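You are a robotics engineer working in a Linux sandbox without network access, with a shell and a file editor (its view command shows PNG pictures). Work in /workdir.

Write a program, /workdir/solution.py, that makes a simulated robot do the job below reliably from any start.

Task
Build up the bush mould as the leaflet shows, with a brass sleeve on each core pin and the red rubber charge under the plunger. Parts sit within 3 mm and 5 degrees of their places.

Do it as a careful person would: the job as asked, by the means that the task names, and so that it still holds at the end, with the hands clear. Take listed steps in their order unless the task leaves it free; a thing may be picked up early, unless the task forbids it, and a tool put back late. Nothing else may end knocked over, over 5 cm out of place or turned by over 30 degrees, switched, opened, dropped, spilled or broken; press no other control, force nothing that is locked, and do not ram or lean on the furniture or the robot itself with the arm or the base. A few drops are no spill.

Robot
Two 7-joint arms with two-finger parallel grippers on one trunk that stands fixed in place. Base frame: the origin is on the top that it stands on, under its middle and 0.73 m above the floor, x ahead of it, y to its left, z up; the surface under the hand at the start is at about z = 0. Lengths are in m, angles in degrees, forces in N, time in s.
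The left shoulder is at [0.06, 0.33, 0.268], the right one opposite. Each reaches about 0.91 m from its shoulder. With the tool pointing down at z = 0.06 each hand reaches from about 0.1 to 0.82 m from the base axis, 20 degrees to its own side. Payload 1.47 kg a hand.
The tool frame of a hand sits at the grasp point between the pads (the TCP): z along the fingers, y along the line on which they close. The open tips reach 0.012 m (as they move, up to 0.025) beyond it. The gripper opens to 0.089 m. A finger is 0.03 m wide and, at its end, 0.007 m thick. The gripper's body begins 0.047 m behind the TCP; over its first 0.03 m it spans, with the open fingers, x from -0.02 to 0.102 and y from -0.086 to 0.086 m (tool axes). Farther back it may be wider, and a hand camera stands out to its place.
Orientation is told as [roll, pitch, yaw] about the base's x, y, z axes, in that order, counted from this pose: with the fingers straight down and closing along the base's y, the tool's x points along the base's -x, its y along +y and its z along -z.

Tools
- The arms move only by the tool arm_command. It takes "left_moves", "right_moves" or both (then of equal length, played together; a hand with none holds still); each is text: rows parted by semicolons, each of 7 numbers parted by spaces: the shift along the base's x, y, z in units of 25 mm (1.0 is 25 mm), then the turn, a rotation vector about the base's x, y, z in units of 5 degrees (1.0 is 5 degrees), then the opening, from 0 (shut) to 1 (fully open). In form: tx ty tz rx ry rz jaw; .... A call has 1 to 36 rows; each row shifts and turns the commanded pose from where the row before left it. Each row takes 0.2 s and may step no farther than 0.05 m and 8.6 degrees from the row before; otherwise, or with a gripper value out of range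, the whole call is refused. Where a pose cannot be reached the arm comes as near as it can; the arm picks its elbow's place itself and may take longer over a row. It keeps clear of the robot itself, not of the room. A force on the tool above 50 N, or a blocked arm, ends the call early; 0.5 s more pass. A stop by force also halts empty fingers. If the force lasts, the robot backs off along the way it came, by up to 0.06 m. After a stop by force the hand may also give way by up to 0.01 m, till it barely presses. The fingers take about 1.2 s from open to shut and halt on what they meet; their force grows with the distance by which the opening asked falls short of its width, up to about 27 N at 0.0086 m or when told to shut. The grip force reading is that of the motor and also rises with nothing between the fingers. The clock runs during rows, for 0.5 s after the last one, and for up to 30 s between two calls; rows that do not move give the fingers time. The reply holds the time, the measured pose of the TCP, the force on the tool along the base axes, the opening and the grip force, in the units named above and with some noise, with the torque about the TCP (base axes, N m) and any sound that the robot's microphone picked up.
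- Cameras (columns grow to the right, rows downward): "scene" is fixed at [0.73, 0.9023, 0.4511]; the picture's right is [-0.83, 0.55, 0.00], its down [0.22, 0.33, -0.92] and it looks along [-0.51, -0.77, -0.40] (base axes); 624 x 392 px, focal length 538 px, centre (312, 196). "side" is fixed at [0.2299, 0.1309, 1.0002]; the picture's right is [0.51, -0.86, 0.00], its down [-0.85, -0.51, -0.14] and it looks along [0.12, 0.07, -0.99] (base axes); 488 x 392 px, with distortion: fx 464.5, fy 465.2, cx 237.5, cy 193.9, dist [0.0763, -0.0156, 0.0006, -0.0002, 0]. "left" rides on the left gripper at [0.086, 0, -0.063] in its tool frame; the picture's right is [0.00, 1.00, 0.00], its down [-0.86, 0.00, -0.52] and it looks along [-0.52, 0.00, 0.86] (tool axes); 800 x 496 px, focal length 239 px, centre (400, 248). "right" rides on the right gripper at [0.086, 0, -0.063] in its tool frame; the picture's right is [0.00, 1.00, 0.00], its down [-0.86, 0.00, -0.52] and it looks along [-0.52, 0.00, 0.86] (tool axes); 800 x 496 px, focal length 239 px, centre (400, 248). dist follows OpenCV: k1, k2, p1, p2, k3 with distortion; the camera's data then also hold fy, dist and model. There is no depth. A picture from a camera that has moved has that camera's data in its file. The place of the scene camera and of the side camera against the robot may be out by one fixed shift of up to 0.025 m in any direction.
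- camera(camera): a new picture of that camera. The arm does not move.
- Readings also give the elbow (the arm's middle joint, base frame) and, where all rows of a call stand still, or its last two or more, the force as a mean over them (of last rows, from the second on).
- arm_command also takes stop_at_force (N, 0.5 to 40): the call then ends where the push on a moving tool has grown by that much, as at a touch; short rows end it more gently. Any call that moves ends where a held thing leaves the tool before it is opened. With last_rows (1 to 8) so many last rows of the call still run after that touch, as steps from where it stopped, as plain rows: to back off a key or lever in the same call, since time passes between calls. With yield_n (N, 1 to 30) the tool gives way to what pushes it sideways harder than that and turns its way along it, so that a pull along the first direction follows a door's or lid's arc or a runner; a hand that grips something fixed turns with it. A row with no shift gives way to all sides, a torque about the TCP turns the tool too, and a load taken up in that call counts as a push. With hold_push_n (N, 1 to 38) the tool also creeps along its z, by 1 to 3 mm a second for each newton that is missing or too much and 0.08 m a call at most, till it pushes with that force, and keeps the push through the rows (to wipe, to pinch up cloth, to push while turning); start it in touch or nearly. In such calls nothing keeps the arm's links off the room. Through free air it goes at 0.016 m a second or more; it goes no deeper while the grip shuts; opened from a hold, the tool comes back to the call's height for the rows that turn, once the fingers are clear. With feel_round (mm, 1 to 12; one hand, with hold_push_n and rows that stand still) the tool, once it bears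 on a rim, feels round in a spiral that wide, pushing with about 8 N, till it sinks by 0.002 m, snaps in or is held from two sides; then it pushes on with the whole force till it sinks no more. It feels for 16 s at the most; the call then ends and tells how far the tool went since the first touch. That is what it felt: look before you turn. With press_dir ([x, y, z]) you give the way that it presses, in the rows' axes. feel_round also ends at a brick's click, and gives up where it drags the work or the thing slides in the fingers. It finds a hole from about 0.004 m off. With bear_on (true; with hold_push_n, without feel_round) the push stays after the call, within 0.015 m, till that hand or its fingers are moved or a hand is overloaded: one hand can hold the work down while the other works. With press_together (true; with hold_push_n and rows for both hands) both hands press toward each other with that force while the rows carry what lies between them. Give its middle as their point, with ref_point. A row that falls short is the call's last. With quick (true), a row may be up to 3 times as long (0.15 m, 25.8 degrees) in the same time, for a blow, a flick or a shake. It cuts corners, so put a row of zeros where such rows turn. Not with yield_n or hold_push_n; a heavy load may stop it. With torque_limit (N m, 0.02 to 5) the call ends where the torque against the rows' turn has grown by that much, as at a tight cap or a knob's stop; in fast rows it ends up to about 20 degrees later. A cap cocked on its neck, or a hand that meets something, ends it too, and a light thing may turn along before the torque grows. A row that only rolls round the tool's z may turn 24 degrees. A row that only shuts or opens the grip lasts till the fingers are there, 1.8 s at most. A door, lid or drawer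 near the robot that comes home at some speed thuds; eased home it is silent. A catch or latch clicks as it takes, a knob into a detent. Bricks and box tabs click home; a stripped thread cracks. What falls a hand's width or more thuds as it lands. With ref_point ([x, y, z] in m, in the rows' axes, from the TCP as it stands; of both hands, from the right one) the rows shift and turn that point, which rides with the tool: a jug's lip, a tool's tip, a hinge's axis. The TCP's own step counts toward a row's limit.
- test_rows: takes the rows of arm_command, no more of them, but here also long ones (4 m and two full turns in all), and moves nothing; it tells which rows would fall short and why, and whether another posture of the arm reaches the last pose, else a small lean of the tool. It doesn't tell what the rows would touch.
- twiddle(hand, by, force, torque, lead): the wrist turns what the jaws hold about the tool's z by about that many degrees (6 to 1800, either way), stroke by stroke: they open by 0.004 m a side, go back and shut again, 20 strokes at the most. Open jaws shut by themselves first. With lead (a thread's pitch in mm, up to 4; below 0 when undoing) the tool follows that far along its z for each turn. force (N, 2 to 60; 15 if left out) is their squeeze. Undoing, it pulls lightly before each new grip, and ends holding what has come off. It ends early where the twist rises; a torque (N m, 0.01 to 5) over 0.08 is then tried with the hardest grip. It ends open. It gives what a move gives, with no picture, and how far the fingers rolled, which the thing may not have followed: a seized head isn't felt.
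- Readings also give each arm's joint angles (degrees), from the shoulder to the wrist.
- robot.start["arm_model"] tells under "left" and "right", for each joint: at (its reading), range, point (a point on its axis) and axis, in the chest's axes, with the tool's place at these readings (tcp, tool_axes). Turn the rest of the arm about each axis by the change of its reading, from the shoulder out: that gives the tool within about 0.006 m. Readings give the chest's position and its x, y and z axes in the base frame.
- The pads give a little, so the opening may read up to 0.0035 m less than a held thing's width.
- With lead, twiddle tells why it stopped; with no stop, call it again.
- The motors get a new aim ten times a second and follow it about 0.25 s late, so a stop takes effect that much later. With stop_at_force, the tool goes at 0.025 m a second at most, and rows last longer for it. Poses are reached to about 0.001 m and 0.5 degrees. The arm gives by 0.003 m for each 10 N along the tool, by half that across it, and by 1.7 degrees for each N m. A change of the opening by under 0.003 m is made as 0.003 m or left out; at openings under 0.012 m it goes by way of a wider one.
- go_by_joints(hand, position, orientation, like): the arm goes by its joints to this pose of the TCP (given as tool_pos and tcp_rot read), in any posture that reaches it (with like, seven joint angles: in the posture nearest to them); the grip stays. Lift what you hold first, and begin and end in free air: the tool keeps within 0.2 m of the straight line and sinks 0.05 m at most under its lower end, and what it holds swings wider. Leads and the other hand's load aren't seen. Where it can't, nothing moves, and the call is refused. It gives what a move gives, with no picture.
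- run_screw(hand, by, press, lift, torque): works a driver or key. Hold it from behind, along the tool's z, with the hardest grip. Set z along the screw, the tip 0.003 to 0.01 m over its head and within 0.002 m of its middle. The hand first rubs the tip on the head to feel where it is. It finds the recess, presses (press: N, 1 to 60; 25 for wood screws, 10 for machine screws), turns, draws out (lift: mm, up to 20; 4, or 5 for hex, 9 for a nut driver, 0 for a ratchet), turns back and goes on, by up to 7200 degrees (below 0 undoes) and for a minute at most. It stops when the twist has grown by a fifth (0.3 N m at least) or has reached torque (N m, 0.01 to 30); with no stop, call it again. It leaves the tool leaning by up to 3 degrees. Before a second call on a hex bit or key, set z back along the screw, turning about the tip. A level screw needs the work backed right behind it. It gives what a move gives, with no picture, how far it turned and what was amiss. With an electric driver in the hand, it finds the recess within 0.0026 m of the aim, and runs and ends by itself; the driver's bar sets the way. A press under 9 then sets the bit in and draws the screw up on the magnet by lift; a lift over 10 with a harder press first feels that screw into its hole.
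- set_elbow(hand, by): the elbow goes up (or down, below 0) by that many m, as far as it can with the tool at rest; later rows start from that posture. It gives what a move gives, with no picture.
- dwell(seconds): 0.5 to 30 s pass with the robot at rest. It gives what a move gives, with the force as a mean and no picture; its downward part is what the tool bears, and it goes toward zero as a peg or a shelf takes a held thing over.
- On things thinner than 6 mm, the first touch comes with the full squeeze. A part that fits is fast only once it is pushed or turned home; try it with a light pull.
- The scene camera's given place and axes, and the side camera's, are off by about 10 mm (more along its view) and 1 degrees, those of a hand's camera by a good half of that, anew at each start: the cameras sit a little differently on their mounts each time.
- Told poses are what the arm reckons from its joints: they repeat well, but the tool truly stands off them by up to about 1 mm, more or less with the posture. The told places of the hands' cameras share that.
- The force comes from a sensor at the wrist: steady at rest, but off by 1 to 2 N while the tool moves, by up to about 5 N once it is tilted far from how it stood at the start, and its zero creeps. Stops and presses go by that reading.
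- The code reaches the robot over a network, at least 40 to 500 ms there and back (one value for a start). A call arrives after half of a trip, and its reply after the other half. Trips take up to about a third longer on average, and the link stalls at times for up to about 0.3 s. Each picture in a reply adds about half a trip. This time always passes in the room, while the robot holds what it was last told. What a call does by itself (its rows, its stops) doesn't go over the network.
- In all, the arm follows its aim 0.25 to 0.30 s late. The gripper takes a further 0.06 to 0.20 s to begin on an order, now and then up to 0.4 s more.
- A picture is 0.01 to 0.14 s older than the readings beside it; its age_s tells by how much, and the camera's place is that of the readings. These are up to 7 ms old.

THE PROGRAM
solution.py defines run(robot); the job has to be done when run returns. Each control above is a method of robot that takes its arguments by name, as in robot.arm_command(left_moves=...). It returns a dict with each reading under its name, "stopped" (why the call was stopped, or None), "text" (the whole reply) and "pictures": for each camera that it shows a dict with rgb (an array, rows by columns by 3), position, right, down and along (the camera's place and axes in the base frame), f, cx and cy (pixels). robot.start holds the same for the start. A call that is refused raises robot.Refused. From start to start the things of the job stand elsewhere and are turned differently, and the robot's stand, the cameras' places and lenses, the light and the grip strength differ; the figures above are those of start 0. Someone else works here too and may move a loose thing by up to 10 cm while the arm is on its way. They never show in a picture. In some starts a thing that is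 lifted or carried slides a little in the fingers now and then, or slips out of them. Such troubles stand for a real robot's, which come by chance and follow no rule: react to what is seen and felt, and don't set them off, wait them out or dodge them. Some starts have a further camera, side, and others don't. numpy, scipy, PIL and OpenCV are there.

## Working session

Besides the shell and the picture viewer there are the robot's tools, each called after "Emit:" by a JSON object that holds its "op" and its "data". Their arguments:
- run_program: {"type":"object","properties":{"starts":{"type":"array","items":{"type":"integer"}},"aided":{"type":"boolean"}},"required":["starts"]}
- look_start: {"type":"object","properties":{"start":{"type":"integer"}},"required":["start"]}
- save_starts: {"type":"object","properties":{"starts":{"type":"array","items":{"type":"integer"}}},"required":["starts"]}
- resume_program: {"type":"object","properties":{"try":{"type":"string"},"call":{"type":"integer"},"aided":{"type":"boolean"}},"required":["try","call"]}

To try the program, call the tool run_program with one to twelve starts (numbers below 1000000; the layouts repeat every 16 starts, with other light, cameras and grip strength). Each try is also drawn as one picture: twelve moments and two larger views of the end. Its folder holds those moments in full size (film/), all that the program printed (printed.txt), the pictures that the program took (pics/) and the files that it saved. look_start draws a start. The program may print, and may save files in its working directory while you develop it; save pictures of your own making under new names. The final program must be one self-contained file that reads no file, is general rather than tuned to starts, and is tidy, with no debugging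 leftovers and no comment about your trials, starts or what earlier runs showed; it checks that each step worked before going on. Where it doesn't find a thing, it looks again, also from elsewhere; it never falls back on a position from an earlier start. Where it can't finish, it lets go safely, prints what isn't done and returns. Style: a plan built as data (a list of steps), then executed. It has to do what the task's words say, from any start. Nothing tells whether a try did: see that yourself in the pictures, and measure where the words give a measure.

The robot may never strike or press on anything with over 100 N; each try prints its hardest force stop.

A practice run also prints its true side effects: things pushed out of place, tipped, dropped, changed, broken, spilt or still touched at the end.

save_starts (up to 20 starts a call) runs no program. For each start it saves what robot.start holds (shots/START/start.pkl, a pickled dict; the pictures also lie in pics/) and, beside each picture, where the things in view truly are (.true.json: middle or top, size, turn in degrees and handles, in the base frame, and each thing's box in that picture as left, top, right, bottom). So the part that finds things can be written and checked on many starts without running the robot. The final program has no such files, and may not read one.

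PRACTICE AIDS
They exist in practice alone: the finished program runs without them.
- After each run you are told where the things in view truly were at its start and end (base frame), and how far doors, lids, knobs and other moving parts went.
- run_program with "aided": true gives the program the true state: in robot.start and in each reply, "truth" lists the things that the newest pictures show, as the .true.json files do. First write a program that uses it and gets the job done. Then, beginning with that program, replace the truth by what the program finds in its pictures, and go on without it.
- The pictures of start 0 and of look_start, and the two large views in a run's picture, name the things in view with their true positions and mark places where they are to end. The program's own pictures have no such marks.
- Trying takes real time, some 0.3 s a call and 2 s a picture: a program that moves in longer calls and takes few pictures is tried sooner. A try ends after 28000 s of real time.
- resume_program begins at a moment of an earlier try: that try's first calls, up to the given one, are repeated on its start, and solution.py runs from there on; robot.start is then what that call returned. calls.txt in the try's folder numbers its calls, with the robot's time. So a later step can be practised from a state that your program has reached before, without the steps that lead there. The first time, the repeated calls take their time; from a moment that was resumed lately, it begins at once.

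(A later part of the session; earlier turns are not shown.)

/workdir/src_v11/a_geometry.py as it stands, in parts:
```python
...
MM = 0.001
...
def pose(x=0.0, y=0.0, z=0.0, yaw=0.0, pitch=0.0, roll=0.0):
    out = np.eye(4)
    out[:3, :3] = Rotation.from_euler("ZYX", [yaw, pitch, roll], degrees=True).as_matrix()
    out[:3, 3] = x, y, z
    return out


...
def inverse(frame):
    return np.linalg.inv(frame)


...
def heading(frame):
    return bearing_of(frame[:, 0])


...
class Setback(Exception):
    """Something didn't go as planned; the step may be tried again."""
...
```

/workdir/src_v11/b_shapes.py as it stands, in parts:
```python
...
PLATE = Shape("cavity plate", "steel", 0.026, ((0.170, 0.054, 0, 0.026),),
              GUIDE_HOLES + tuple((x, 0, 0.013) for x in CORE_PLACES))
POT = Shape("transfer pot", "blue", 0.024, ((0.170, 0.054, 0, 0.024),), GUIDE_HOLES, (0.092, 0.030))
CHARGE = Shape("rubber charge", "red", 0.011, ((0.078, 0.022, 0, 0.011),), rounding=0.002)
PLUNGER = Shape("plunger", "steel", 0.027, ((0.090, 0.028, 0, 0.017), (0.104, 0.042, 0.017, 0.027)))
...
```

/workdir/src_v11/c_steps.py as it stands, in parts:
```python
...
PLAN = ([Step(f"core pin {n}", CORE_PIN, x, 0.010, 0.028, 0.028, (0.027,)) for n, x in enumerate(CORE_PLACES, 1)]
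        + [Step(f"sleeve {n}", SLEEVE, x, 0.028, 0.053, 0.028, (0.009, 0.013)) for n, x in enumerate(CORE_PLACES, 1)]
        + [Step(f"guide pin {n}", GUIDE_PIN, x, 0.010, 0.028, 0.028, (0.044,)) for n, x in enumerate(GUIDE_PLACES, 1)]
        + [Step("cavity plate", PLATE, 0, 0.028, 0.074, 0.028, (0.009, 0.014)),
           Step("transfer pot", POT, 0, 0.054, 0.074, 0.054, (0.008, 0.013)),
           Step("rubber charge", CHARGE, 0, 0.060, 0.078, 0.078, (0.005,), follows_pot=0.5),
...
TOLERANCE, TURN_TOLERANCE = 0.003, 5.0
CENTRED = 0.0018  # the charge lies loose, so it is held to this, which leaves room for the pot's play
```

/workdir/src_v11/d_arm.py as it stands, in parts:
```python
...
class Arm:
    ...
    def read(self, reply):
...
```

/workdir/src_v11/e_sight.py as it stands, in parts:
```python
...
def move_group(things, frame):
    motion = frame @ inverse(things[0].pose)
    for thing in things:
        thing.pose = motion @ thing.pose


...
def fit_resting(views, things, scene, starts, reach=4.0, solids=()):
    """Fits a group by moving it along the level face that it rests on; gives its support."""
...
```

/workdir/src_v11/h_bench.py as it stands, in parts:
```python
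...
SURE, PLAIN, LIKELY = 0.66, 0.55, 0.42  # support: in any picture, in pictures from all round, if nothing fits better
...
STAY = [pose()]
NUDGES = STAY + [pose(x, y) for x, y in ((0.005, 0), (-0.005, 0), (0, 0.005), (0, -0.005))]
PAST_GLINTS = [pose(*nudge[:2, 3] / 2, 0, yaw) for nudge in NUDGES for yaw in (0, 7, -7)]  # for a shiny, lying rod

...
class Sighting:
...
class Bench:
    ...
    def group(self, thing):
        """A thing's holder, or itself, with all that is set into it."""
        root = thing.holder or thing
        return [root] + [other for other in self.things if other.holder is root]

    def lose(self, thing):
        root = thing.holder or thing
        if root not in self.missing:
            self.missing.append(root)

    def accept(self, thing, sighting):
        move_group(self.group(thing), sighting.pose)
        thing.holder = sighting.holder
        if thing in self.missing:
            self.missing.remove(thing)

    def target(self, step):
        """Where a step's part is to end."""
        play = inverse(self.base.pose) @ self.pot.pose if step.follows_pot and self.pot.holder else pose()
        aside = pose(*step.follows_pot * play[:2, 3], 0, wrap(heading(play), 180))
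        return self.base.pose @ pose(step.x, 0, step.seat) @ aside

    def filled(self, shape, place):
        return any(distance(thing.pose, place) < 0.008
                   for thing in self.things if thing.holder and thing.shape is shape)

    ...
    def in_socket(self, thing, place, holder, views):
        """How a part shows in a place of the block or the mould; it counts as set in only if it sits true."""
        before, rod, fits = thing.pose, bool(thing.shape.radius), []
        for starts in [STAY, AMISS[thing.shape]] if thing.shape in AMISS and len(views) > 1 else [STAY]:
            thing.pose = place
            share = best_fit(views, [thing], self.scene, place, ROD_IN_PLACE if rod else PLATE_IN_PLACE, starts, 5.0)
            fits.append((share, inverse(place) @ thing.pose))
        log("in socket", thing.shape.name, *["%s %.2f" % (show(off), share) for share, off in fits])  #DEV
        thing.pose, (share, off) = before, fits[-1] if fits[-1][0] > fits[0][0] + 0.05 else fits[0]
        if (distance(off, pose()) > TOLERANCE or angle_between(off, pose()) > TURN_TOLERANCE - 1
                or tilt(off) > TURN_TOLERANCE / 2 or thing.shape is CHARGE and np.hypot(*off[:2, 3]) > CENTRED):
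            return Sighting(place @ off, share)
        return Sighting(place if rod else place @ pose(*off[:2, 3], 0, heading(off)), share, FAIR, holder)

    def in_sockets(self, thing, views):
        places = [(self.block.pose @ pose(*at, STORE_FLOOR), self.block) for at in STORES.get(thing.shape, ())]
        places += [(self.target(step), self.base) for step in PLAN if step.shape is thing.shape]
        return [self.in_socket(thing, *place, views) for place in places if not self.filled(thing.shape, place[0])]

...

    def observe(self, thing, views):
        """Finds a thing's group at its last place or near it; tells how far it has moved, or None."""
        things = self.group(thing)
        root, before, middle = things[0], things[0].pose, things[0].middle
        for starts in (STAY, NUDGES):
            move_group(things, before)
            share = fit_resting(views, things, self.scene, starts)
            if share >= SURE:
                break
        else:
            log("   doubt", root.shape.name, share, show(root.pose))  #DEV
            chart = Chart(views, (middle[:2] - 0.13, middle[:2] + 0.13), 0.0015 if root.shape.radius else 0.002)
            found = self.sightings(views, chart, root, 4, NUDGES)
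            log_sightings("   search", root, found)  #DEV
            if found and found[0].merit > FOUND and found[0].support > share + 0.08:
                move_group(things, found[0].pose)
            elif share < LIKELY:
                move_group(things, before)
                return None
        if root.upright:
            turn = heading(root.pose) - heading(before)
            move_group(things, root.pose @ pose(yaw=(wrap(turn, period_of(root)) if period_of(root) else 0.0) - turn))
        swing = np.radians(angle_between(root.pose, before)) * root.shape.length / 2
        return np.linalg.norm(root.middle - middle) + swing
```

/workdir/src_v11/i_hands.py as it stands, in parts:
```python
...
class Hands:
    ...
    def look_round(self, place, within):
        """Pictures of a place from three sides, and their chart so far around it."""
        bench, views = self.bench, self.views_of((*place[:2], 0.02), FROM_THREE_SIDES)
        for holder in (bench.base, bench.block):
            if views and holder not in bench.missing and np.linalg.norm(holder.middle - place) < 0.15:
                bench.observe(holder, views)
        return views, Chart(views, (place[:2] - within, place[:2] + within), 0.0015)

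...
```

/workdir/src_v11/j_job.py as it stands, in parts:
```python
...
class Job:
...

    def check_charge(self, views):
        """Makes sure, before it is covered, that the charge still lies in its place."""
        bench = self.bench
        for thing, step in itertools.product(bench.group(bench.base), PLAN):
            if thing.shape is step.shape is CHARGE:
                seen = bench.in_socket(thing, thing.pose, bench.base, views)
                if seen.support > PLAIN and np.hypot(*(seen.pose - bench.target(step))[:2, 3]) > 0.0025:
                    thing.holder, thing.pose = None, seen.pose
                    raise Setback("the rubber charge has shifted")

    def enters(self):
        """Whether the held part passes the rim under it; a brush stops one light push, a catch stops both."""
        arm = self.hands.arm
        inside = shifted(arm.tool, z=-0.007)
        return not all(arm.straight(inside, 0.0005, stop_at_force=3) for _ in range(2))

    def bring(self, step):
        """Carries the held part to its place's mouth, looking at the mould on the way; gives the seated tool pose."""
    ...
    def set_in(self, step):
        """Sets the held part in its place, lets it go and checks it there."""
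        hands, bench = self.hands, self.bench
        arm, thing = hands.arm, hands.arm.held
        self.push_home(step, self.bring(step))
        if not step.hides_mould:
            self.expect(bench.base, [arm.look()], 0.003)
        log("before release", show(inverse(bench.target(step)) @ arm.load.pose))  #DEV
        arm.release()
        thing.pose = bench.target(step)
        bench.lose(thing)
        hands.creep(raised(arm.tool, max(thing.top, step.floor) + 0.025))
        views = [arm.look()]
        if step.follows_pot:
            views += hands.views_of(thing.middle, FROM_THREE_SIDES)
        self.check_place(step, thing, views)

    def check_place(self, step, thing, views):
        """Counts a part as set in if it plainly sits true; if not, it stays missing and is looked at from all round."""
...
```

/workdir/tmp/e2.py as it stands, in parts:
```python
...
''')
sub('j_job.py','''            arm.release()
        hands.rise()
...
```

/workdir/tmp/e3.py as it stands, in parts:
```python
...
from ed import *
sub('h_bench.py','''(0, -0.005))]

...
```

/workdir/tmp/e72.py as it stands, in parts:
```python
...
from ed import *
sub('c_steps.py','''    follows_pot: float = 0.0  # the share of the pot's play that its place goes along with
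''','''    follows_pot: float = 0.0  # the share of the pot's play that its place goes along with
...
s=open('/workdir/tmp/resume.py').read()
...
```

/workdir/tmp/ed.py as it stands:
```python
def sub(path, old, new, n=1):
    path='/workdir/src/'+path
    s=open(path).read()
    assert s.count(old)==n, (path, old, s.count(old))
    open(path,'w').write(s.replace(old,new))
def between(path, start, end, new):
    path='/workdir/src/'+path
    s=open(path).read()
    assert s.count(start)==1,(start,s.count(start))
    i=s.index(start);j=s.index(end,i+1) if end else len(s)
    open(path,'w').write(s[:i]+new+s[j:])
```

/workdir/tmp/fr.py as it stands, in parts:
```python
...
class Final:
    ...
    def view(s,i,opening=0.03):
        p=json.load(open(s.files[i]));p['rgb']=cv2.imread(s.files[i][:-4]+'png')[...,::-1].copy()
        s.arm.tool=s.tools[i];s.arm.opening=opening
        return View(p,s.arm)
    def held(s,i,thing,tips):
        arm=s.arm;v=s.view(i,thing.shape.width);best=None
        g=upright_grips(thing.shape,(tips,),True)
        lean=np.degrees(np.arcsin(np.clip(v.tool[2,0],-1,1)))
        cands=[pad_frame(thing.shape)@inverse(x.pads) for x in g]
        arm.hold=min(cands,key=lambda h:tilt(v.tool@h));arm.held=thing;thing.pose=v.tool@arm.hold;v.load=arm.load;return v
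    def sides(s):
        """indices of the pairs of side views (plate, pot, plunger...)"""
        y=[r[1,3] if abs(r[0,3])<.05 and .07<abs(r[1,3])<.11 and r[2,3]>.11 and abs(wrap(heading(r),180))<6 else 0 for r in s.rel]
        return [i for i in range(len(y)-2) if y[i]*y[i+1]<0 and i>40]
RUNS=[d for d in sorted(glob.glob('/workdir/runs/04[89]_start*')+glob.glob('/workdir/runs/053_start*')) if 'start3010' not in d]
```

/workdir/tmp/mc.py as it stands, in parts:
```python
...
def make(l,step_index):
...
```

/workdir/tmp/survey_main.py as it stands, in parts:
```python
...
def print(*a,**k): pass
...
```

```bash
cd /workdir && cat > tmp/c5.py <<'EOF'
exec(open('/workdir/tmp/fr.py').read())
def s2(f): return '(%4.1f %4.1f %4.1f)'%(*f[:2,3]*1000,heading(f))
for d in RUNS[int(sys.argv[1])::2]:
    F=Final(d);S=F.sides();n=len(F.files);arm=F.arm;B0=F.B0
    over=[i for i in range(40,n-3) if np.hypot(*F.rel[i][:2,3])<.045 and F.rel[i][2,3]<.15 and all(F.rel[i+k][2,3]>.19 and np.hypot(*F.rel[i+k][:2,3])<.16 for k in (1,2))]
    if len(S)<3: continue
    job=make(F.l,8);b=job.bench;move_group(b.group(b.base),B0)
    plate,pot,charge,plunger=(next(t for t in b.things if t.shape is s) for s in (PLATE,POT,CHARGE,PLUNGER))
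    def placed(step,thing,V):
        arm.held=None;thing.pose=b.target(step);b.lose(thing);job.check_place(step,thing,V)
        if not thing.holder: b.accept(thing,Sighting(b.target(step),1,1,b.base));print('unplaced',step.title)
    line='%d '%F.start
    for k,(thing,tips) in enumerate(((plate,.009),(pot,.008))):
        b.observe(b.base,[F.held(i,thing,tips) for i in (S[k],S[k]+1)]);arm.held=None;line+=' sides'+s2(inverse(B0)@b.base.pose)
        placed(PLAN[8+k],thing,[F.view(S[k]+3,.063)]);line+=' top'+s2(inverse(B0)@b.base.pose)
    V=[F.view(over[0]+k,.031) for k in range(4) if k==0 or F.rel[over[0]+k][2,3]>.19 and np.hypot(*F.rel[over[0]+k][:2,3])<.16]
    placed(PLAN[10],charge,V)
    line+='\n      old: base'+s2(inverse(B0)@b.base.pose)+' pot'+s2(inverse(B0)@pot.pose)+' target'+s2(inverse(B0)@b.target(PLAN[10]))+' charge'+s2(inverse(B0)@charge.pose)
    def alone(V):
        r='';keep=[t.pose for t in b.things]
        for t in (b.base,plate,pot):
            sh=fit_resting(V,[t],b.scene,[pose(x) for x in (0,.002,-.002)],2.0);r+=' %s %.2f'%(s2(inverse(B0)@t.pose),sh)
        for t,p in zip(b.things,keep): t.pose=p
        return r
    line+='\n      alone 3:'+alone(V[1:])+'\n      alone 2:'+alone([F.held(i,plunger,.014) for i in (S[2],S[2]+1)]);arm.held=None
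    print(line,flush=True)
EOF
(python tmp/c5.py 0 > tmp/s0.txt 2>&1) & python tmp/c5.py 1 > tmp/s1.txt 2>&1; wait; cat tmp/s0.txt tmp/s1.txt
```

```text
3000  sides( 0.7  0.6  0.3) top( 0.4  0.6  0.3) sides( 0.5  0.8  0.4) top( 1.3  0.7  0.3)
      old: base( 1.2  0.7  0.3) pot( 1.2  0.8  0.4) target( 1.2  0.8  0.4) charge( 2.2  1.0  0.0)
      alone 3: ( 0.4  0.7  0.2) 0.79 ( 0.8  0.8  0.4) 0.65 ( 1.3  0.8  0.5) 0.90
      alone 2: ( 0.1  0.4  0.5) 0.82 ( 0.9  0.6  0.5) 0.83 ( 1.1  0.7  0.5) 0.86
3002  sides(-0.5 -0.0  0.1) top(-0.3 -0.3  0.0) sides(-0.0  0.1 -0.0) top(-0.5 -0.2 -0.0)
      old: base(-0.3 -0.2  0.0) pot( 0.9 -0.9 -0.0) target( 0.3 -0.5 -0.0) charge(-0.7 -0.8  0.7)
      alone 3: ( 0.1 -0.1  0.0) 0.81 ( 0.9 -0.1 -0.2) 0.60 ( 0.7 -0.8 -0.2) 0.86
      alone 2: ( 0.0 -0.8 -0.5) 0.70 (-0.4 -0.3  0.1) 0.73 ( 0.5 -0.9 -0.1) 0.79
3004  sides( 0.7  0.1  0.2) top( 0.9  0.0 -0.1) sides( 0.5  0.1  0.0) top(-0.0  0.3 -0.0)
      old: base(-0.2 -0.2 -0.1) pot(-1.1 -0.5 -0.2) target(-0.6 -0.4 -0.2) charge(-1.8 -0.4 -1.0)
      alone 3: ( 0.3 -0.4 -0.1) 0.76 (-3.1 -0.2 -0.1) 0.48 (-0.9 -0.6 -0.2) 0.87
      alone 2: ( 0.2 -0.2 -0.5) 0.69 (-0.1 -0.3 -0.1) 0.68 (-1.7 -0.5 -0.1) 0.69
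3006  sides(-0.0  0.4 -0.0) top(-0.6  0.0 -0.1) sides(-0.1  0.2 -0.1) top(-1.1 -0.3 -0.0)
      old: base(-0.5 -0.2 -0.0) pot( 0.2  0.1 -0.0) target(-0.2 -0.1 -0.0) charge(-0.3 -0.8  0.2)
      alone 3: (-0.1 -0.4 -0.0) 0.80 (-0.0 -0.5 -0.2) 0.66 ( 0.0 -0.1 -0.2) 0.87
      alone 2: (-0.2 -0.5  0.6) 0.77 (-0.4 -0.1 -0.1) 0.64 ( 0.2  0.1 -0.0) 0.78
3008  sides( 0.2  0.1  0.0) top( 0.5 -0.1  0.0) sides( 0.1  0.0 -0.1) top(-0.2 -0.3 -0.3)
      old: base(-0.1 -0.0 -0.4) pot( 0.8 -0.1 -0.4) target( 0.3 -0.1 -0.4) charge( 1.3 -0.4 -0.7)
      alone 3: ( 0.0 -0.3  0.1) 0.76 (-0.3  0.1 -0.4) 0.62 ( 0.9 -0.2 -0.5) 0.87
      alone 2: (-0.3 -0.2  0.2) 0.83 ( 0.2 -0.4 -0.2) 0.84 ( 0.5 -0.5 -0.4) 0.88
3011  sides(-1.0  0.5 -0.2) top( 0.5  0.8 -0.1) sides(-0.8  0.3 -0.2) top( 0.2  0.2 -0.0)
      old: base( 0.3  0.1 -0.1) pot( 0.1  1.4 -0.2) target( 0.2  0.7 -0.2) charge(-1.3  1.1 -0.4)
      alone 3: ( 0.3 -0.1  0.2) 0.73 (-0.8  0.4 -0.1) 0.68 ( 0.3  1.0 -0.1) 0.77
      alone 2: ( 0.8 -0.5 -0.7) 0.58 (-1.0  0.9 -0.0) 0.68 ( 1.0  1.4 -0.2) 0.65
4001  sides(-0.3  0.6 -0.6) top( 0.3  1.1 -0.6) sides(-0.2  0.8 -0.8) top(-0.7  0.1 -0.4)
      old: base(-0.8  0.8 -0.4) pot( 0.5  1.1 -0.5) target(-0.1  1.0 -0.5) charge(-1.0  0.8 -0.1)
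      alone 3: (-0.6  1.2 -0.6) 0.76 ( 0.2  1.1 -1.0) 0.66 (-0.4  0.6 -0.7) 0.79
      alone 2: (-0.9  0.2 -1.6) 0.57 ( 1.2  0.8 -0.6) 0.59 (-0.1  0.4 -0.5) 0.67
4003  sides(-0.1  0.1 -0.1) top( 0.7  0.2  0.0) sides( 0.7  0.1 -0.0) top( 2.9 -0.0 -0.1)
      old: base( 2.8  0.1 -0.1) pot( 0.7  1.5 -0.1) target( 1.7  0.8 -0.1) charge( 1.1  0.9  0.5)
      alone 3: ( 0.1 -0.1  0.0) 0.85 ( 0.1  0.6  0.1) 0.74 ( 0.6  1.6 -0.1) 0.90
      alone 2: ( 0.4 -0.9 -0.5) 0.75 ( 0.3  0.8 -0.0) 0.77 ( 0.8  1.6 -0.1) 0.82
3001  sides(-0.2  0.2  0.1) top( 0.3 -0.2  0.0) sides(-0.3  0.1  0.0) top(-0.0 -0.0  0.1)
      old: base(-0.3  0.3  0.2) pot(-0.5  0.9  0.3) target(-0.4  0.6  0.3) charge(-1.2  0.9  1.0)
      alone 3: (-0.1 -0.4  0.1) 0.77 (-0.6  0.6  0.2) 0.59 (-0.5  1.1  0.0) 0.88
      alone 2: ( 0.4  0.2  0.3) 0.84 (-0.1  0.2 -0.0) 0.72 (-0.5  0.8  0.1) 0.71
3003  sides( 0.2  0.1  0.1) top(-0.2  0.3  0.0) sides(-0.0  0.4  0.1) top( 0.3  0.3  0.0)
      old: base( 0.0 -0.1  0.1) pot(-0.1 -0.9  0.1) target(-0.1 -0.5  0.1) charge( 0.6 -1.1  1.3)
      alone 3: (-0.2 -0.5 -0.0) 0.74 ( 0.0 -1.0 -0.0) 0.73 ( 0.3 -1.1 -0.1) 0.87
      alone 2: (-0.4 -0.0  0.3) 0.79 ( 0.3 -0.5 -0.0) 0.57 (-0.6 -0.7  0.1) 0.70
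3005  sides( 0.4  0.1  0.1) top( 0.2 -0.1 -0.0) sides(-0.1  0.1  0.0) top(-0.4 -0.0 -0.1)
      old: base(-0.1 -0.1 -0.1) pot( 0.1  0.3  0.1) target( 0.0  0.1  0.1) charge( 0.5 -0.2  0.6)
      alone 3: ( 0.0 -0.3 -0.1) 0.83 ( 0.5 -0.2  0.3) 0.61 ( 0.1  0.3  0.1) 0.89
      alone 2: ( 0.2 -0.4  0.1) 0.76 ( 0.8 -0.2  0.4) 0.77 ( 0.3  0.3  0.2) 0.82
3009  sides(-0.3 -0.1 -0.1) top( 0.0 -0.1 -0.0) sides( 0.4  0.0  0.0) top(-0.8 -0.2  0.1)
      old: base(-0.6  0.1  0.0) pot(-0.7 -0.1  0.1) target(-0.7 -0.0  0.1) charge(-1.5 -0.1  0.5)
      alone 3: (-0.3  0.1  0.1) 0.80 ( 0.1 -0.1 -0.1) 0.70 (-0.9  0.1 -0.1) 0.87
      alone 2: (-0.0  0.3  0.4) 0.84 (-1.0 -0.1  0.1) 0.74 (-0.3  0.1  0.2) 0.73
3012  sides( 0.4  0.0 -0.1) top( 0.1  0.0  0.0) sides(-0.1 -0.1 -0.0) top(-0.0  0.1  0.1)
      old: base(-0.0  0.1  0.1) pot( 0.6 -0.1 -0.0) target( 0.3 -0.0 -0.0) charge(-0.1 -0.1 -0.1)
      alone 3: (-0.1  0.1  0.1) 0.78 (-0.0  0.1 -0.1) 0.78 ( 0.4  0.1 -0.1) 0.87
      alone 2: (-0.1 -0.6  0.1) 0.71 (-0.4 -0.1 -0.2) 0.77 ( 0.2 -0.2 -0.1) 0.75
3014  sides(-0.1  0.2  0.1) top( 0.1 -0.1  0.0) sides( 0.9  0.1  0.1) top( 0.2 -0.2 -0.0)
      old: base(-0.1 -0.0  0.1) pot(-0.3 -0.1  0.3) target(-0.2 -0.1  0.3) charge( 0.1 -1.0  0.0)
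      alone 3: (-0.1  0.2 -0.0) 0.90 (-0.3 -0.1  0.1) 0.65 (-0.4 -0.1  0.3) 0.91
      alone 2: ( 0.6 -0.1 -0.2) 0.67 ( 0.3  0.0  0.1) 0.74 (-0.6  0.0  0.3) 0.77
4000  sides( 0.6  0.5  0.1) top( 0.0  0.2  0.0) sides( 0.1  0.4  0.0) top(-0.2  0.0  0.0)
      old: base(-0.2  0.2 -0.1) pot( 0.6  0.5  0.0) target( 0.2  0.3  0.0) charge( 0.6 -1.0 -0.9)
      alone 3: ( 0.1  0.1 -0.0) 0.81 ( 0.4  0.5  0.1) 0.72 ( 0.2  0.2 -0.0) 0.91
      alone 2: (-0.0  0.0  0.4) 0.88 ( 0.8  0.9 -0.0) 0.85 ( 0.6  0.5 -0.1) 0.86
4004  sides( 0.5  0.4  0.1) top(-0.4  0.3 -0.1) sides(-0.4  0.4 -0.1) top(-0.6  0.4 -0.0)
      old: base(-0.8  0.0 -0.1) pot( 0.3 -0.0  0.0) target(-0.2 -0.0  0.0) charge(-0.1 -0.9  0.1)
      alone 3: ( 0.1 -0.2 -0.3) 0.71 (-0.3  0.2  0.2) 0.60 ( 0.3 -0.1 -0.0) 0.85
      alone 2: (-0.3 -0.2  0.1) 0.66 ( 0.4  0.2  0.2) 0.67 ( 0.6  0.1  0.1) 0.72
4006  sides(-0.3  0.2 -0.0) top( 0.0  0.0 -0.1) sides( 0.1  0.5 -0.1) top(-0.2  0.2 -0.2)
      old: base( 0.6  0.1 -0.0) pot( 0.9 -0.1 -0.1) target( 0.7 -0.0 -0.1) charge( 1.2  0.3 -0.6)
      alone 3: ( 0.7  0.3 -0.1) 0.88 ( 0.5 -0.6 -0.2) 0.61 ( 0.8 -0.1 -0.2) 0.87
      alone 2: (-0.0  0.0 -0.2) 0.77 ( 0.5 -0.1 -0.1) 0.81 ( 0.1 -0.0 -0.2) 0.88
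```

```bash
cd /workdir && cat > tmp/e4.py <<'EOF'
import sys;sys.path.insert(0,'/workdir/tmp')
from ed import *
sub('c_steps.py','''CENTRED = 0.0018  # the charge lies loose, so it is held to this, which leaves room for the pot's play''',
 '''CENTRED, SHIFTED = 0.0021, 0.0025  # how far off the middle the loose charge may be left, and may later be found''')
sub('h_bench.py','''thing.shape is CHARGE and np.hypot(*off[:2, 3]) > CENTRED):''','''thing.shape is CHARGE and self.off_centre(place @ off) > CENTRED):''')
sub('h_bench.py','''    def filled(self, shape, place):''','''    def off_centre(self, place):
        """How far a place lies aside of the middle of the base or of the pot, whichever is farther."""
        return max(np.hypot(*(place - thing.pose)[:2, 3]) for thing in (self.base, self.pot))

    def filled(self, shape, place):''')
sub('h_bench.py','''        if root.upright:
            turn = heading(root.pose) - heading(before)''','''        if root is self.base and self.pot in things and len(views) > 2:
            self.measure_play(views)
        if root.upright:
            turn = heading(root.pose) - heading(before)''')
sub('h_bench.py','''    def observe(self, thing, views):''','''    def measure_play(self, views):
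        """Fits the base and the pot on it each by itself, since the pot can shift a little on the guide pins."""
        base, pot = self.base, self.pot
        lower = [thing for thing in self.group(base) if thing.pose[2, 3] < pot.pose[2, 3] - MM]
        for things in (lower, [pot]):
            before = things[0].pose
            share = fit_resting(views, things[:1], self.scene, LENGTHWISE, 2.0)
            after, things[0].pose = things[0].pose, before
            move_group(things, after if share > PLAIN else before)

    def observe(self, thing, views):''')
sub('h_bench.py','''PAST_GLINTS =''','''LENGTHWISE = STAY + [pose(0.002), pose(-0.002)]
PAST_GLINTS =''')
between('j_job.py','''    def check_charge(self, views):''','''    def enters(self):''','''    def check_charge(self, views):
        """Makes sure, before it is covered, that the charge still lies in its place; in doubt, from three sides."""
        bench = self.bench

        def has_shifted(views):
            seen = bench.in_socket(charge, charge.pose, bench.base, views)
            log("charge off centre", bench.off_centre(seen.pose).round(4), seen.support)  #DEV
            return seen if seen.support > PLAIN and bench.off_centre(seen.pose) > SHIFTED else None

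        for charge in bench.group(bench.base):
            if charge.shape is CHARGE and has_shifted(views):
                sighting = has_shifted(self.hands.look_round(charge.middle, 0.03)[0])
                if sighting:
                    charge.holder, charge.pose = None, sighting.pose
                    raise Setback("the rubber charge has shifted")

''')
sub('j_job.py','''        if step.follows_pot:
            views += hands''','''        if step.hides_mould or step.follows_pot:
            views += hands''')
EOF
python tmp/e4.py && cat > tmp/c6.py <<'EOF'
exec(open('/workdir/tmp/fr.py').read())
def s2(f): return '(%4.1f %4.1f %4.1f)'%(*f[:2,3]*1000,heading(f))
for d in RUNS[int(sys.argv[1])::2]:
    F=Final(d);S=F.sides();n=len(F.files);arm=F.arm;B0=F.B0
    over=[i for i in range(40,n-3) if np.hypot(*F.rel[i][:2,3])<.045 and F.rel[i][2,3]<.15 and all(F.rel[i+k][2,3]>.19 and np.hypot(*F.rel[i+k][:2,3])<.16 for k in (1,2))]
    if len(S)<3: continue
    job=make(F.l,8);b=job.bench;move_group(b.group(b.base),B0)
    plate,pot,charge,plunger=(next(t for t in b.things if t.shape is s) for s in (PLATE,POT,CHARGE,PLUNGER))
    def placed(step,thing,V):
        arm.held=None;thing.pose=b.target(step);b.lose(thing);job.check_place(step,thing,V)
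        if not thing.holder: b.accept(thing,Sighting(b.target(step),1,1,b.base));print('unplaced',step.title)
    def round3(o,w): arm.held=None;return [F.view(o+k,w) for k in range(4) if k==0 or F.rel[o+k][2,3]>.19 and np.hypot(*F.rel[o+k][:2,3])<.16]
    def st(): return ' base'+s2(inverse(B0)@b.base.pose)+' pot'+s2(inverse(B0)@pot.pose)
    line='%d'%F.start;V=round3(over[0],.031)
    for k,(thing,tips) in enumerate(((plate,.009),(pot,.008))):
        b.observe(b.base,[F.held(i,thing,tips) for i in (S[k],S[k]+1)]);arm.held=None
        placed(PLAN[8+k],thing,[F.view(S[k]+3,.063)]+V[1:]*k)
    line+=st()
    placed(PLAN[10],charge,V);line+=' |'+st()+' ch'+s2(inverse(B0)@charge.pose)+' %.1f'%(1000*b.off_centre(charge.pose))
    W=[F.held(i,plunger,.014) for i in (S[2],S[2]+1)];b.observe(b.base,W);s=b.in_socket(charge,charge.pose,b.base,W);line+=' | %.1f'%(1000*b.off_centre(s.pose))
    if F.start in (4003,3000):
        arm.held=None;plunger.pose=pose(.4,.3);ids=(123,124,125) if F.start==4003 else (S[3]-7,S[3]-6,S[3]-5);W=[F.view(i,.002) for i in ids];charge.holder=None;b.lose(charge);b.observe(b.base,W)
        line+='\n    after slides'+st()+str([(s2(inverse(B0)@s.pose),round(s.support,2),round(1000*b.off_centre(s.pose),1),bool(s.holder)) for s in b.in_sockets(charge,W)]);b.accept(charge,Sighting(b.target(PLAN[10]),1,1,b.base))
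    if len(over)>1:
        placed(PLAN[11],plunger,round3(over[-1],.051));line+=' |'+st()+' pl'+s2(inverse(B0)@plunger.pose)
    print(line,flush=True)
EOF
(python tmp/c6.py 0 > tmp/s0.txt 2>&1) & python tmp/c6.py 1 > tmp/s1.txt 2>&1; wait; cat tmp/s0.txt tmp/s1.txt
```

```text
3000 base( 1.2  0.8  0.3) pot( 1.3  0.9  0.5) | base( 0.4  0.6  0.2) pot( 1.2  0.7  0.4) ch( 2.3  1.0  0.0) 1.9 | 3.3
    after slides base( 0.5  0.3  0.1) pot( 1.3  0.6  0.5)[('( 1.2  0.9  0.1)', 0.85, np.float64(1.0), True)] | base( 0.3  0.4  0.3) pot( 0.8  0.4  0.4) pl( 0.7  0.5  0.3)
3002 base(-0.3 -0.1  0.0) pot( 0.6 -0.6 -0.1) | base(-0.3 -0.2  0.1) pot( 0.7 -1.0 -0.0) ch(-0.7 -0.8  0.7) 1.4 | 1.6 | base(-0.6 -0.1  0.1) pot( 0.7 -1.2 -0.1) pl( 1.2 -1.0  0.3)
3004 base( 0.0  0.1 -0.2) pot(-0.8 -0.2 -0.2) | base(-0.2 -0.3 -0.2) pot(-1.2 -0.6 -0.3) ch(-1.8 -0.4 -1.0) 1.6 | 2.5 | base( 0.1  0.1 -0.1) pot(-0.7 -0.5 -0.1) pl(-0.3 -0.0  0.1)
3006 base(-0.1 -0.3 -0.1) pot( 0.0 -0.0 -0.1) | base(-0.1 -0.2  0.1) pot(-0.0  0.0 -0.0) ch(-0.3 -0.8  0.2) 0.9 | 1.0 | base(-0.0  0.0  0.0) pot(-0.0 -0.2 -0.1) pl( 0.4 -0.1 -0.1)
3008 base(-0.1  0.1 -0.1) pot( 0.9 -0.2 -0.4) | base(-0.1 -0.3 -0.0) pot( 0.7 -0.4 -0.5) ch( 1.3 -0.4 -0.7) 1.4 | 0.6 | base(-0.2 -0.2  0.0) pot( 0.9 -0.5 -0.5) pl( 1.4 -0.7 -0.8)
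3011 base( 0.2  0.1 -0.0) pot( 0.2  1.0 -0.2) | base(-0.2  0.2 -0.1) pot( 0.2  1.2 -0.3) ch(-1.3  1.1 -0.4) 1.5 | 0.9 | base( 0.1  0.2 -0.1) pot(-0.1  1.1 -0.0) pl(-0.2  1.4  0.0)
4001 base(-0.5  1.1 -0.6) pot( 0.5  0.8 -0.6) | base( 0.1  1.1 -0.5) pot( 0.6  0.5 -0.6) ch(-0.9  0.8 -0.2) 1.5 | 1.2 | base(-0.1  1.0 -0.5) pot(-0.3  0.3 -0.5) pl(-0.2  1.0 -0.9)
4003 base( 0.5 -0.0 -0.0) pot( 0.7  1.4 -0.1) | base( 0.4  0.0 -0.1) pot( 0.7  1.6 -0.1) ch( 1.1  0.9  0.5) 1.1 | 1.0
    after slides base( 0.1 -0.1  0.0) pot( 0.5  1.6 -0.1)[('( 3.1  0.1  0.3)', 0.88, np.float64(3.0), False)] | base(-0.1 -0.1  0.0) pot( 1.3  0.8 -0.1) pl( 1.5  0.4  0.1)
3001 base(-0.1  0.0  0.1) pot(-0.4  0.8  0.2) | base(-0.1 -0.4  0.1) pot(-0.5  0.8  0.3) ch(-1.2  0.9  1.0) 1.7 | 1.6 | base(-0.2 -0.1 -0.0) pot(-0.8  0.8  0.3) pl(-0.7  1.0  0.2)
3003 base( 0.2 -0.1  0.0) pot( 0.1 -0.8  0.1) | base(-0.5 -0.1  0.1) pot(-0.1 -0.8  0.1) ch( 0.6 -1.1  1.3) 1.4 | 1.3 | base(-0.4  0.0  0.1) pot(-0.2 -1.6  0.1) pl( 0.0 -1.9  0.1)
3005 base(-0.0 -0.1 -0.1) pot( 0.0  0.0  0.1) | base( 0.0 -0.1 -0.0) pot( 0.1  0.3  0.1) ch( 0.5 -0.2  0.6) 0.6 | 0.7 | base( 0.2 -0.1 -0.0) pot( 0.6  0.5  0.4) pl( 1.0  0.4  0.5)
3009 base(-0.7 -0.1  0.1) pot(-0.7  0.0 -0.0) | base(-0.3 -0.0  0.1) pot(-0.8 -0.1  0.1) ch(-1.5 -0.1  0.5) 1.2 | 1.7 | base(-0.1  0.0  0.0) pot(-0.7 -0.3 -0.1) pl(-1.0 -0.4 -0.1)
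3012 base( 0.0  0.1  0.1) pot( 0.4  0.0 -0.0) | base( 0.0  0.1  0.0) pot( 0.5  0.1 -0.0) ch(-0.1 -0.1 -0.1) 0.6 | 0.6
3014 base(-0.1 -0.1  0.0) pot(-0.1 -0.2  0.2) | base(-0.1 -0.0  0.1) pot(-0.1 -0.1  0.3) ch( 0.1 -1.0  0.0) 1.0 | 1.1 | base(-0.1 -0.1 -0.0) pot(-0.3 -0.2  0.2) pl(-0.4 -0.3  0.2)
4000 base(-0.2  0.1 -0.0) pot( 0.3  0.2  0.0) | base( 0.1  0.2  0.0) pot( 0.3  0.1  0.0) ch( 0.7 -1.0 -0.9) 1.4 | 1.4 | base( 0.0  0.2  0.0) pot( 0.3  0.5  0.1) pl( 0.4  0.8  0.2)
4004 base(-0.6  0.4 -0.1) pot( 0.4  0.0  0.0) | base( 0.1  0.0 -0.0) pot( 0.3 -0.1  0.0) ch(-0.1 -0.9  0.1) 1.0 | 1.5
4006 base( 0.8  0.2 -0.1) pot( 0.7 -0.1 -0.2) | base( 0.7  0.2 -0.0) pot( 0.7 -0.2 -0.1) ch( 1.2  0.3 -0.6) 0.7 | 0.8 | base( 0.2  0.2 -0.0) pot( 0.5 -0.2 -0.2) pl( 1.0 -0.0 -0.1)
```

```bash
cd /workdir; ls; ls src; cat build.sh; wc -l src/* solution.py
```

```text
__pycache__
build.sh
pics
runs
shots
solution.py
src
src_v10
src_v11
src_v3
src_v4
src_v5
src_v6
src_v7
src_v8
src_v9
start0
tmp
a_geometry.py
b_shapes.py
c_steps.py
d_arm.py
e_sight.py
f_search.py
g_plan.py
h_bench.py
i_hands.py
j_job.py
z_dev.py
#!/bin/bash
# ./build.sh [final]
cd /workdir
if [ "$1" = final ]; then cat src/[a-y]_*.py | grep -v '#DEV' > solution.py; else cat src/[a-z]_*.py > solution.py; fi
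python -m py_compile solution.py && wc -l solution.py
   100 src/a_geometry.py
   223 src/b_shapes.py
    40 src/c_steps.py
   227 src/d_arm.py
   203 src/e_sight.py
   202 src/f_search.py
   284 src/g_plan.py
   197 src/h_bench.py
   216 src/i_hands.py
   386 src/j_job.py
    78 src/z_dev.py
  2028 solution.py
  4184 total
```

```bash
cd /workdir; diff -r src_v11 src
```

```text
diff -r src_v11/c_steps.py src/c_steps.py
38c38
< CENTRED = 0.0018  # the charge lies loose, so it is held to this, which leaves room for the pot's play
---
> CENTRED, SHIFTED = 0.0021, 0.0025  # how far off the middle the loose charge may be left, and may later be found
diff -r src_v11/h_bench.py src/h_bench.py
9a10
> LENGTHWISE = STAY + [pose(0.002), pose(-0.002)]
77a79,82
>     def off_centre(self, place):
>         """How far a place lies aside of the middle of the base or of the pot, whichever is farther."""
>         return max(np.hypot(*(place - thing.pose)[:2, 3]) for thing in (self.base, self.pot))
> 
117c122
<                 or tilt(off) > TURN_TOLERANCE / 2 or thing.shape is CHARGE and np.hypot(*off[:2, 3]) > CENTRED):
---
>                 or tilt(off) > TURN_TOLERANCE / 2 or thing.shape is CHARGE and self.off_centre(place @ off) > CENTRED):
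154a160,169
>     def measure_play(self, views):
>         """Fits the base and the pot on it each by itself, since the pot can shift a little on the guide pins."""
>         base, pot = self.base, self.pot
>         lower = [thing for thing in self.group(base) if thing.pose[2, 3] < pot.pose[2, 3] - MM]
>         for things in (lower, [pot]):
>             before = things[0].pose
>             share = fit_resting(views, things[:1], self.scene, LENGTHWISE, 2.0)
>             after, things[0].pose = things[0].pose, before
>             move_group(things, after if share > PLAIN else before)
> 
173a189,190
>         if root is self.base and self.pot in things and len(views) > 2:
>             self.measure_play(views)
diff -r src_v11/j_job.py src/j_job.py
210c210
<         """Makes sure, before it is covered, that the charge still lies in its place."""
---
>         """Makes sure, before it is covered, that the charge still lies in its place; in doubt, from three sides."""
212,216c212,222
<         for thing, step in itertools.product(bench.group(bench.base), PLAN):
<             if thing.shape is step.shape is CHARGE:
<                 seen = bench.in_socket(thing, thing.pose, bench.base, views)
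<                 if seen.support > PLAIN and np.hypot(*(seen.pose - bench.target(step))[:2, 3]) > 0.0025:
<                     thing.holder, thing.pose = None, seen.pose
---
> 
>         def has_shifted(views):
>             seen = bench.in_socket(charge, charge.pose, bench.base, views)
>             log("charge off centre", bench.off_centre(seen.pose).round(4), seen.support)  #DEV
>             return seen if seen.support > PLAIN and bench.off_centre(seen.pose) > SHIFTED else None
> 
>         for charge in bench.group(bench.base):
>             if charge.shape is CHARGE and has_shifted(views):
>                 sighting = has_shifted(self.hands.look_round(charge.middle, 0.03)[0])
>                 if sighting:
>                     charge.holder, charge.pose = None, sighting.pose
299c305
<         if step.follows_pot:
---
>         if step.hides_mould or step.follows_pot:
```

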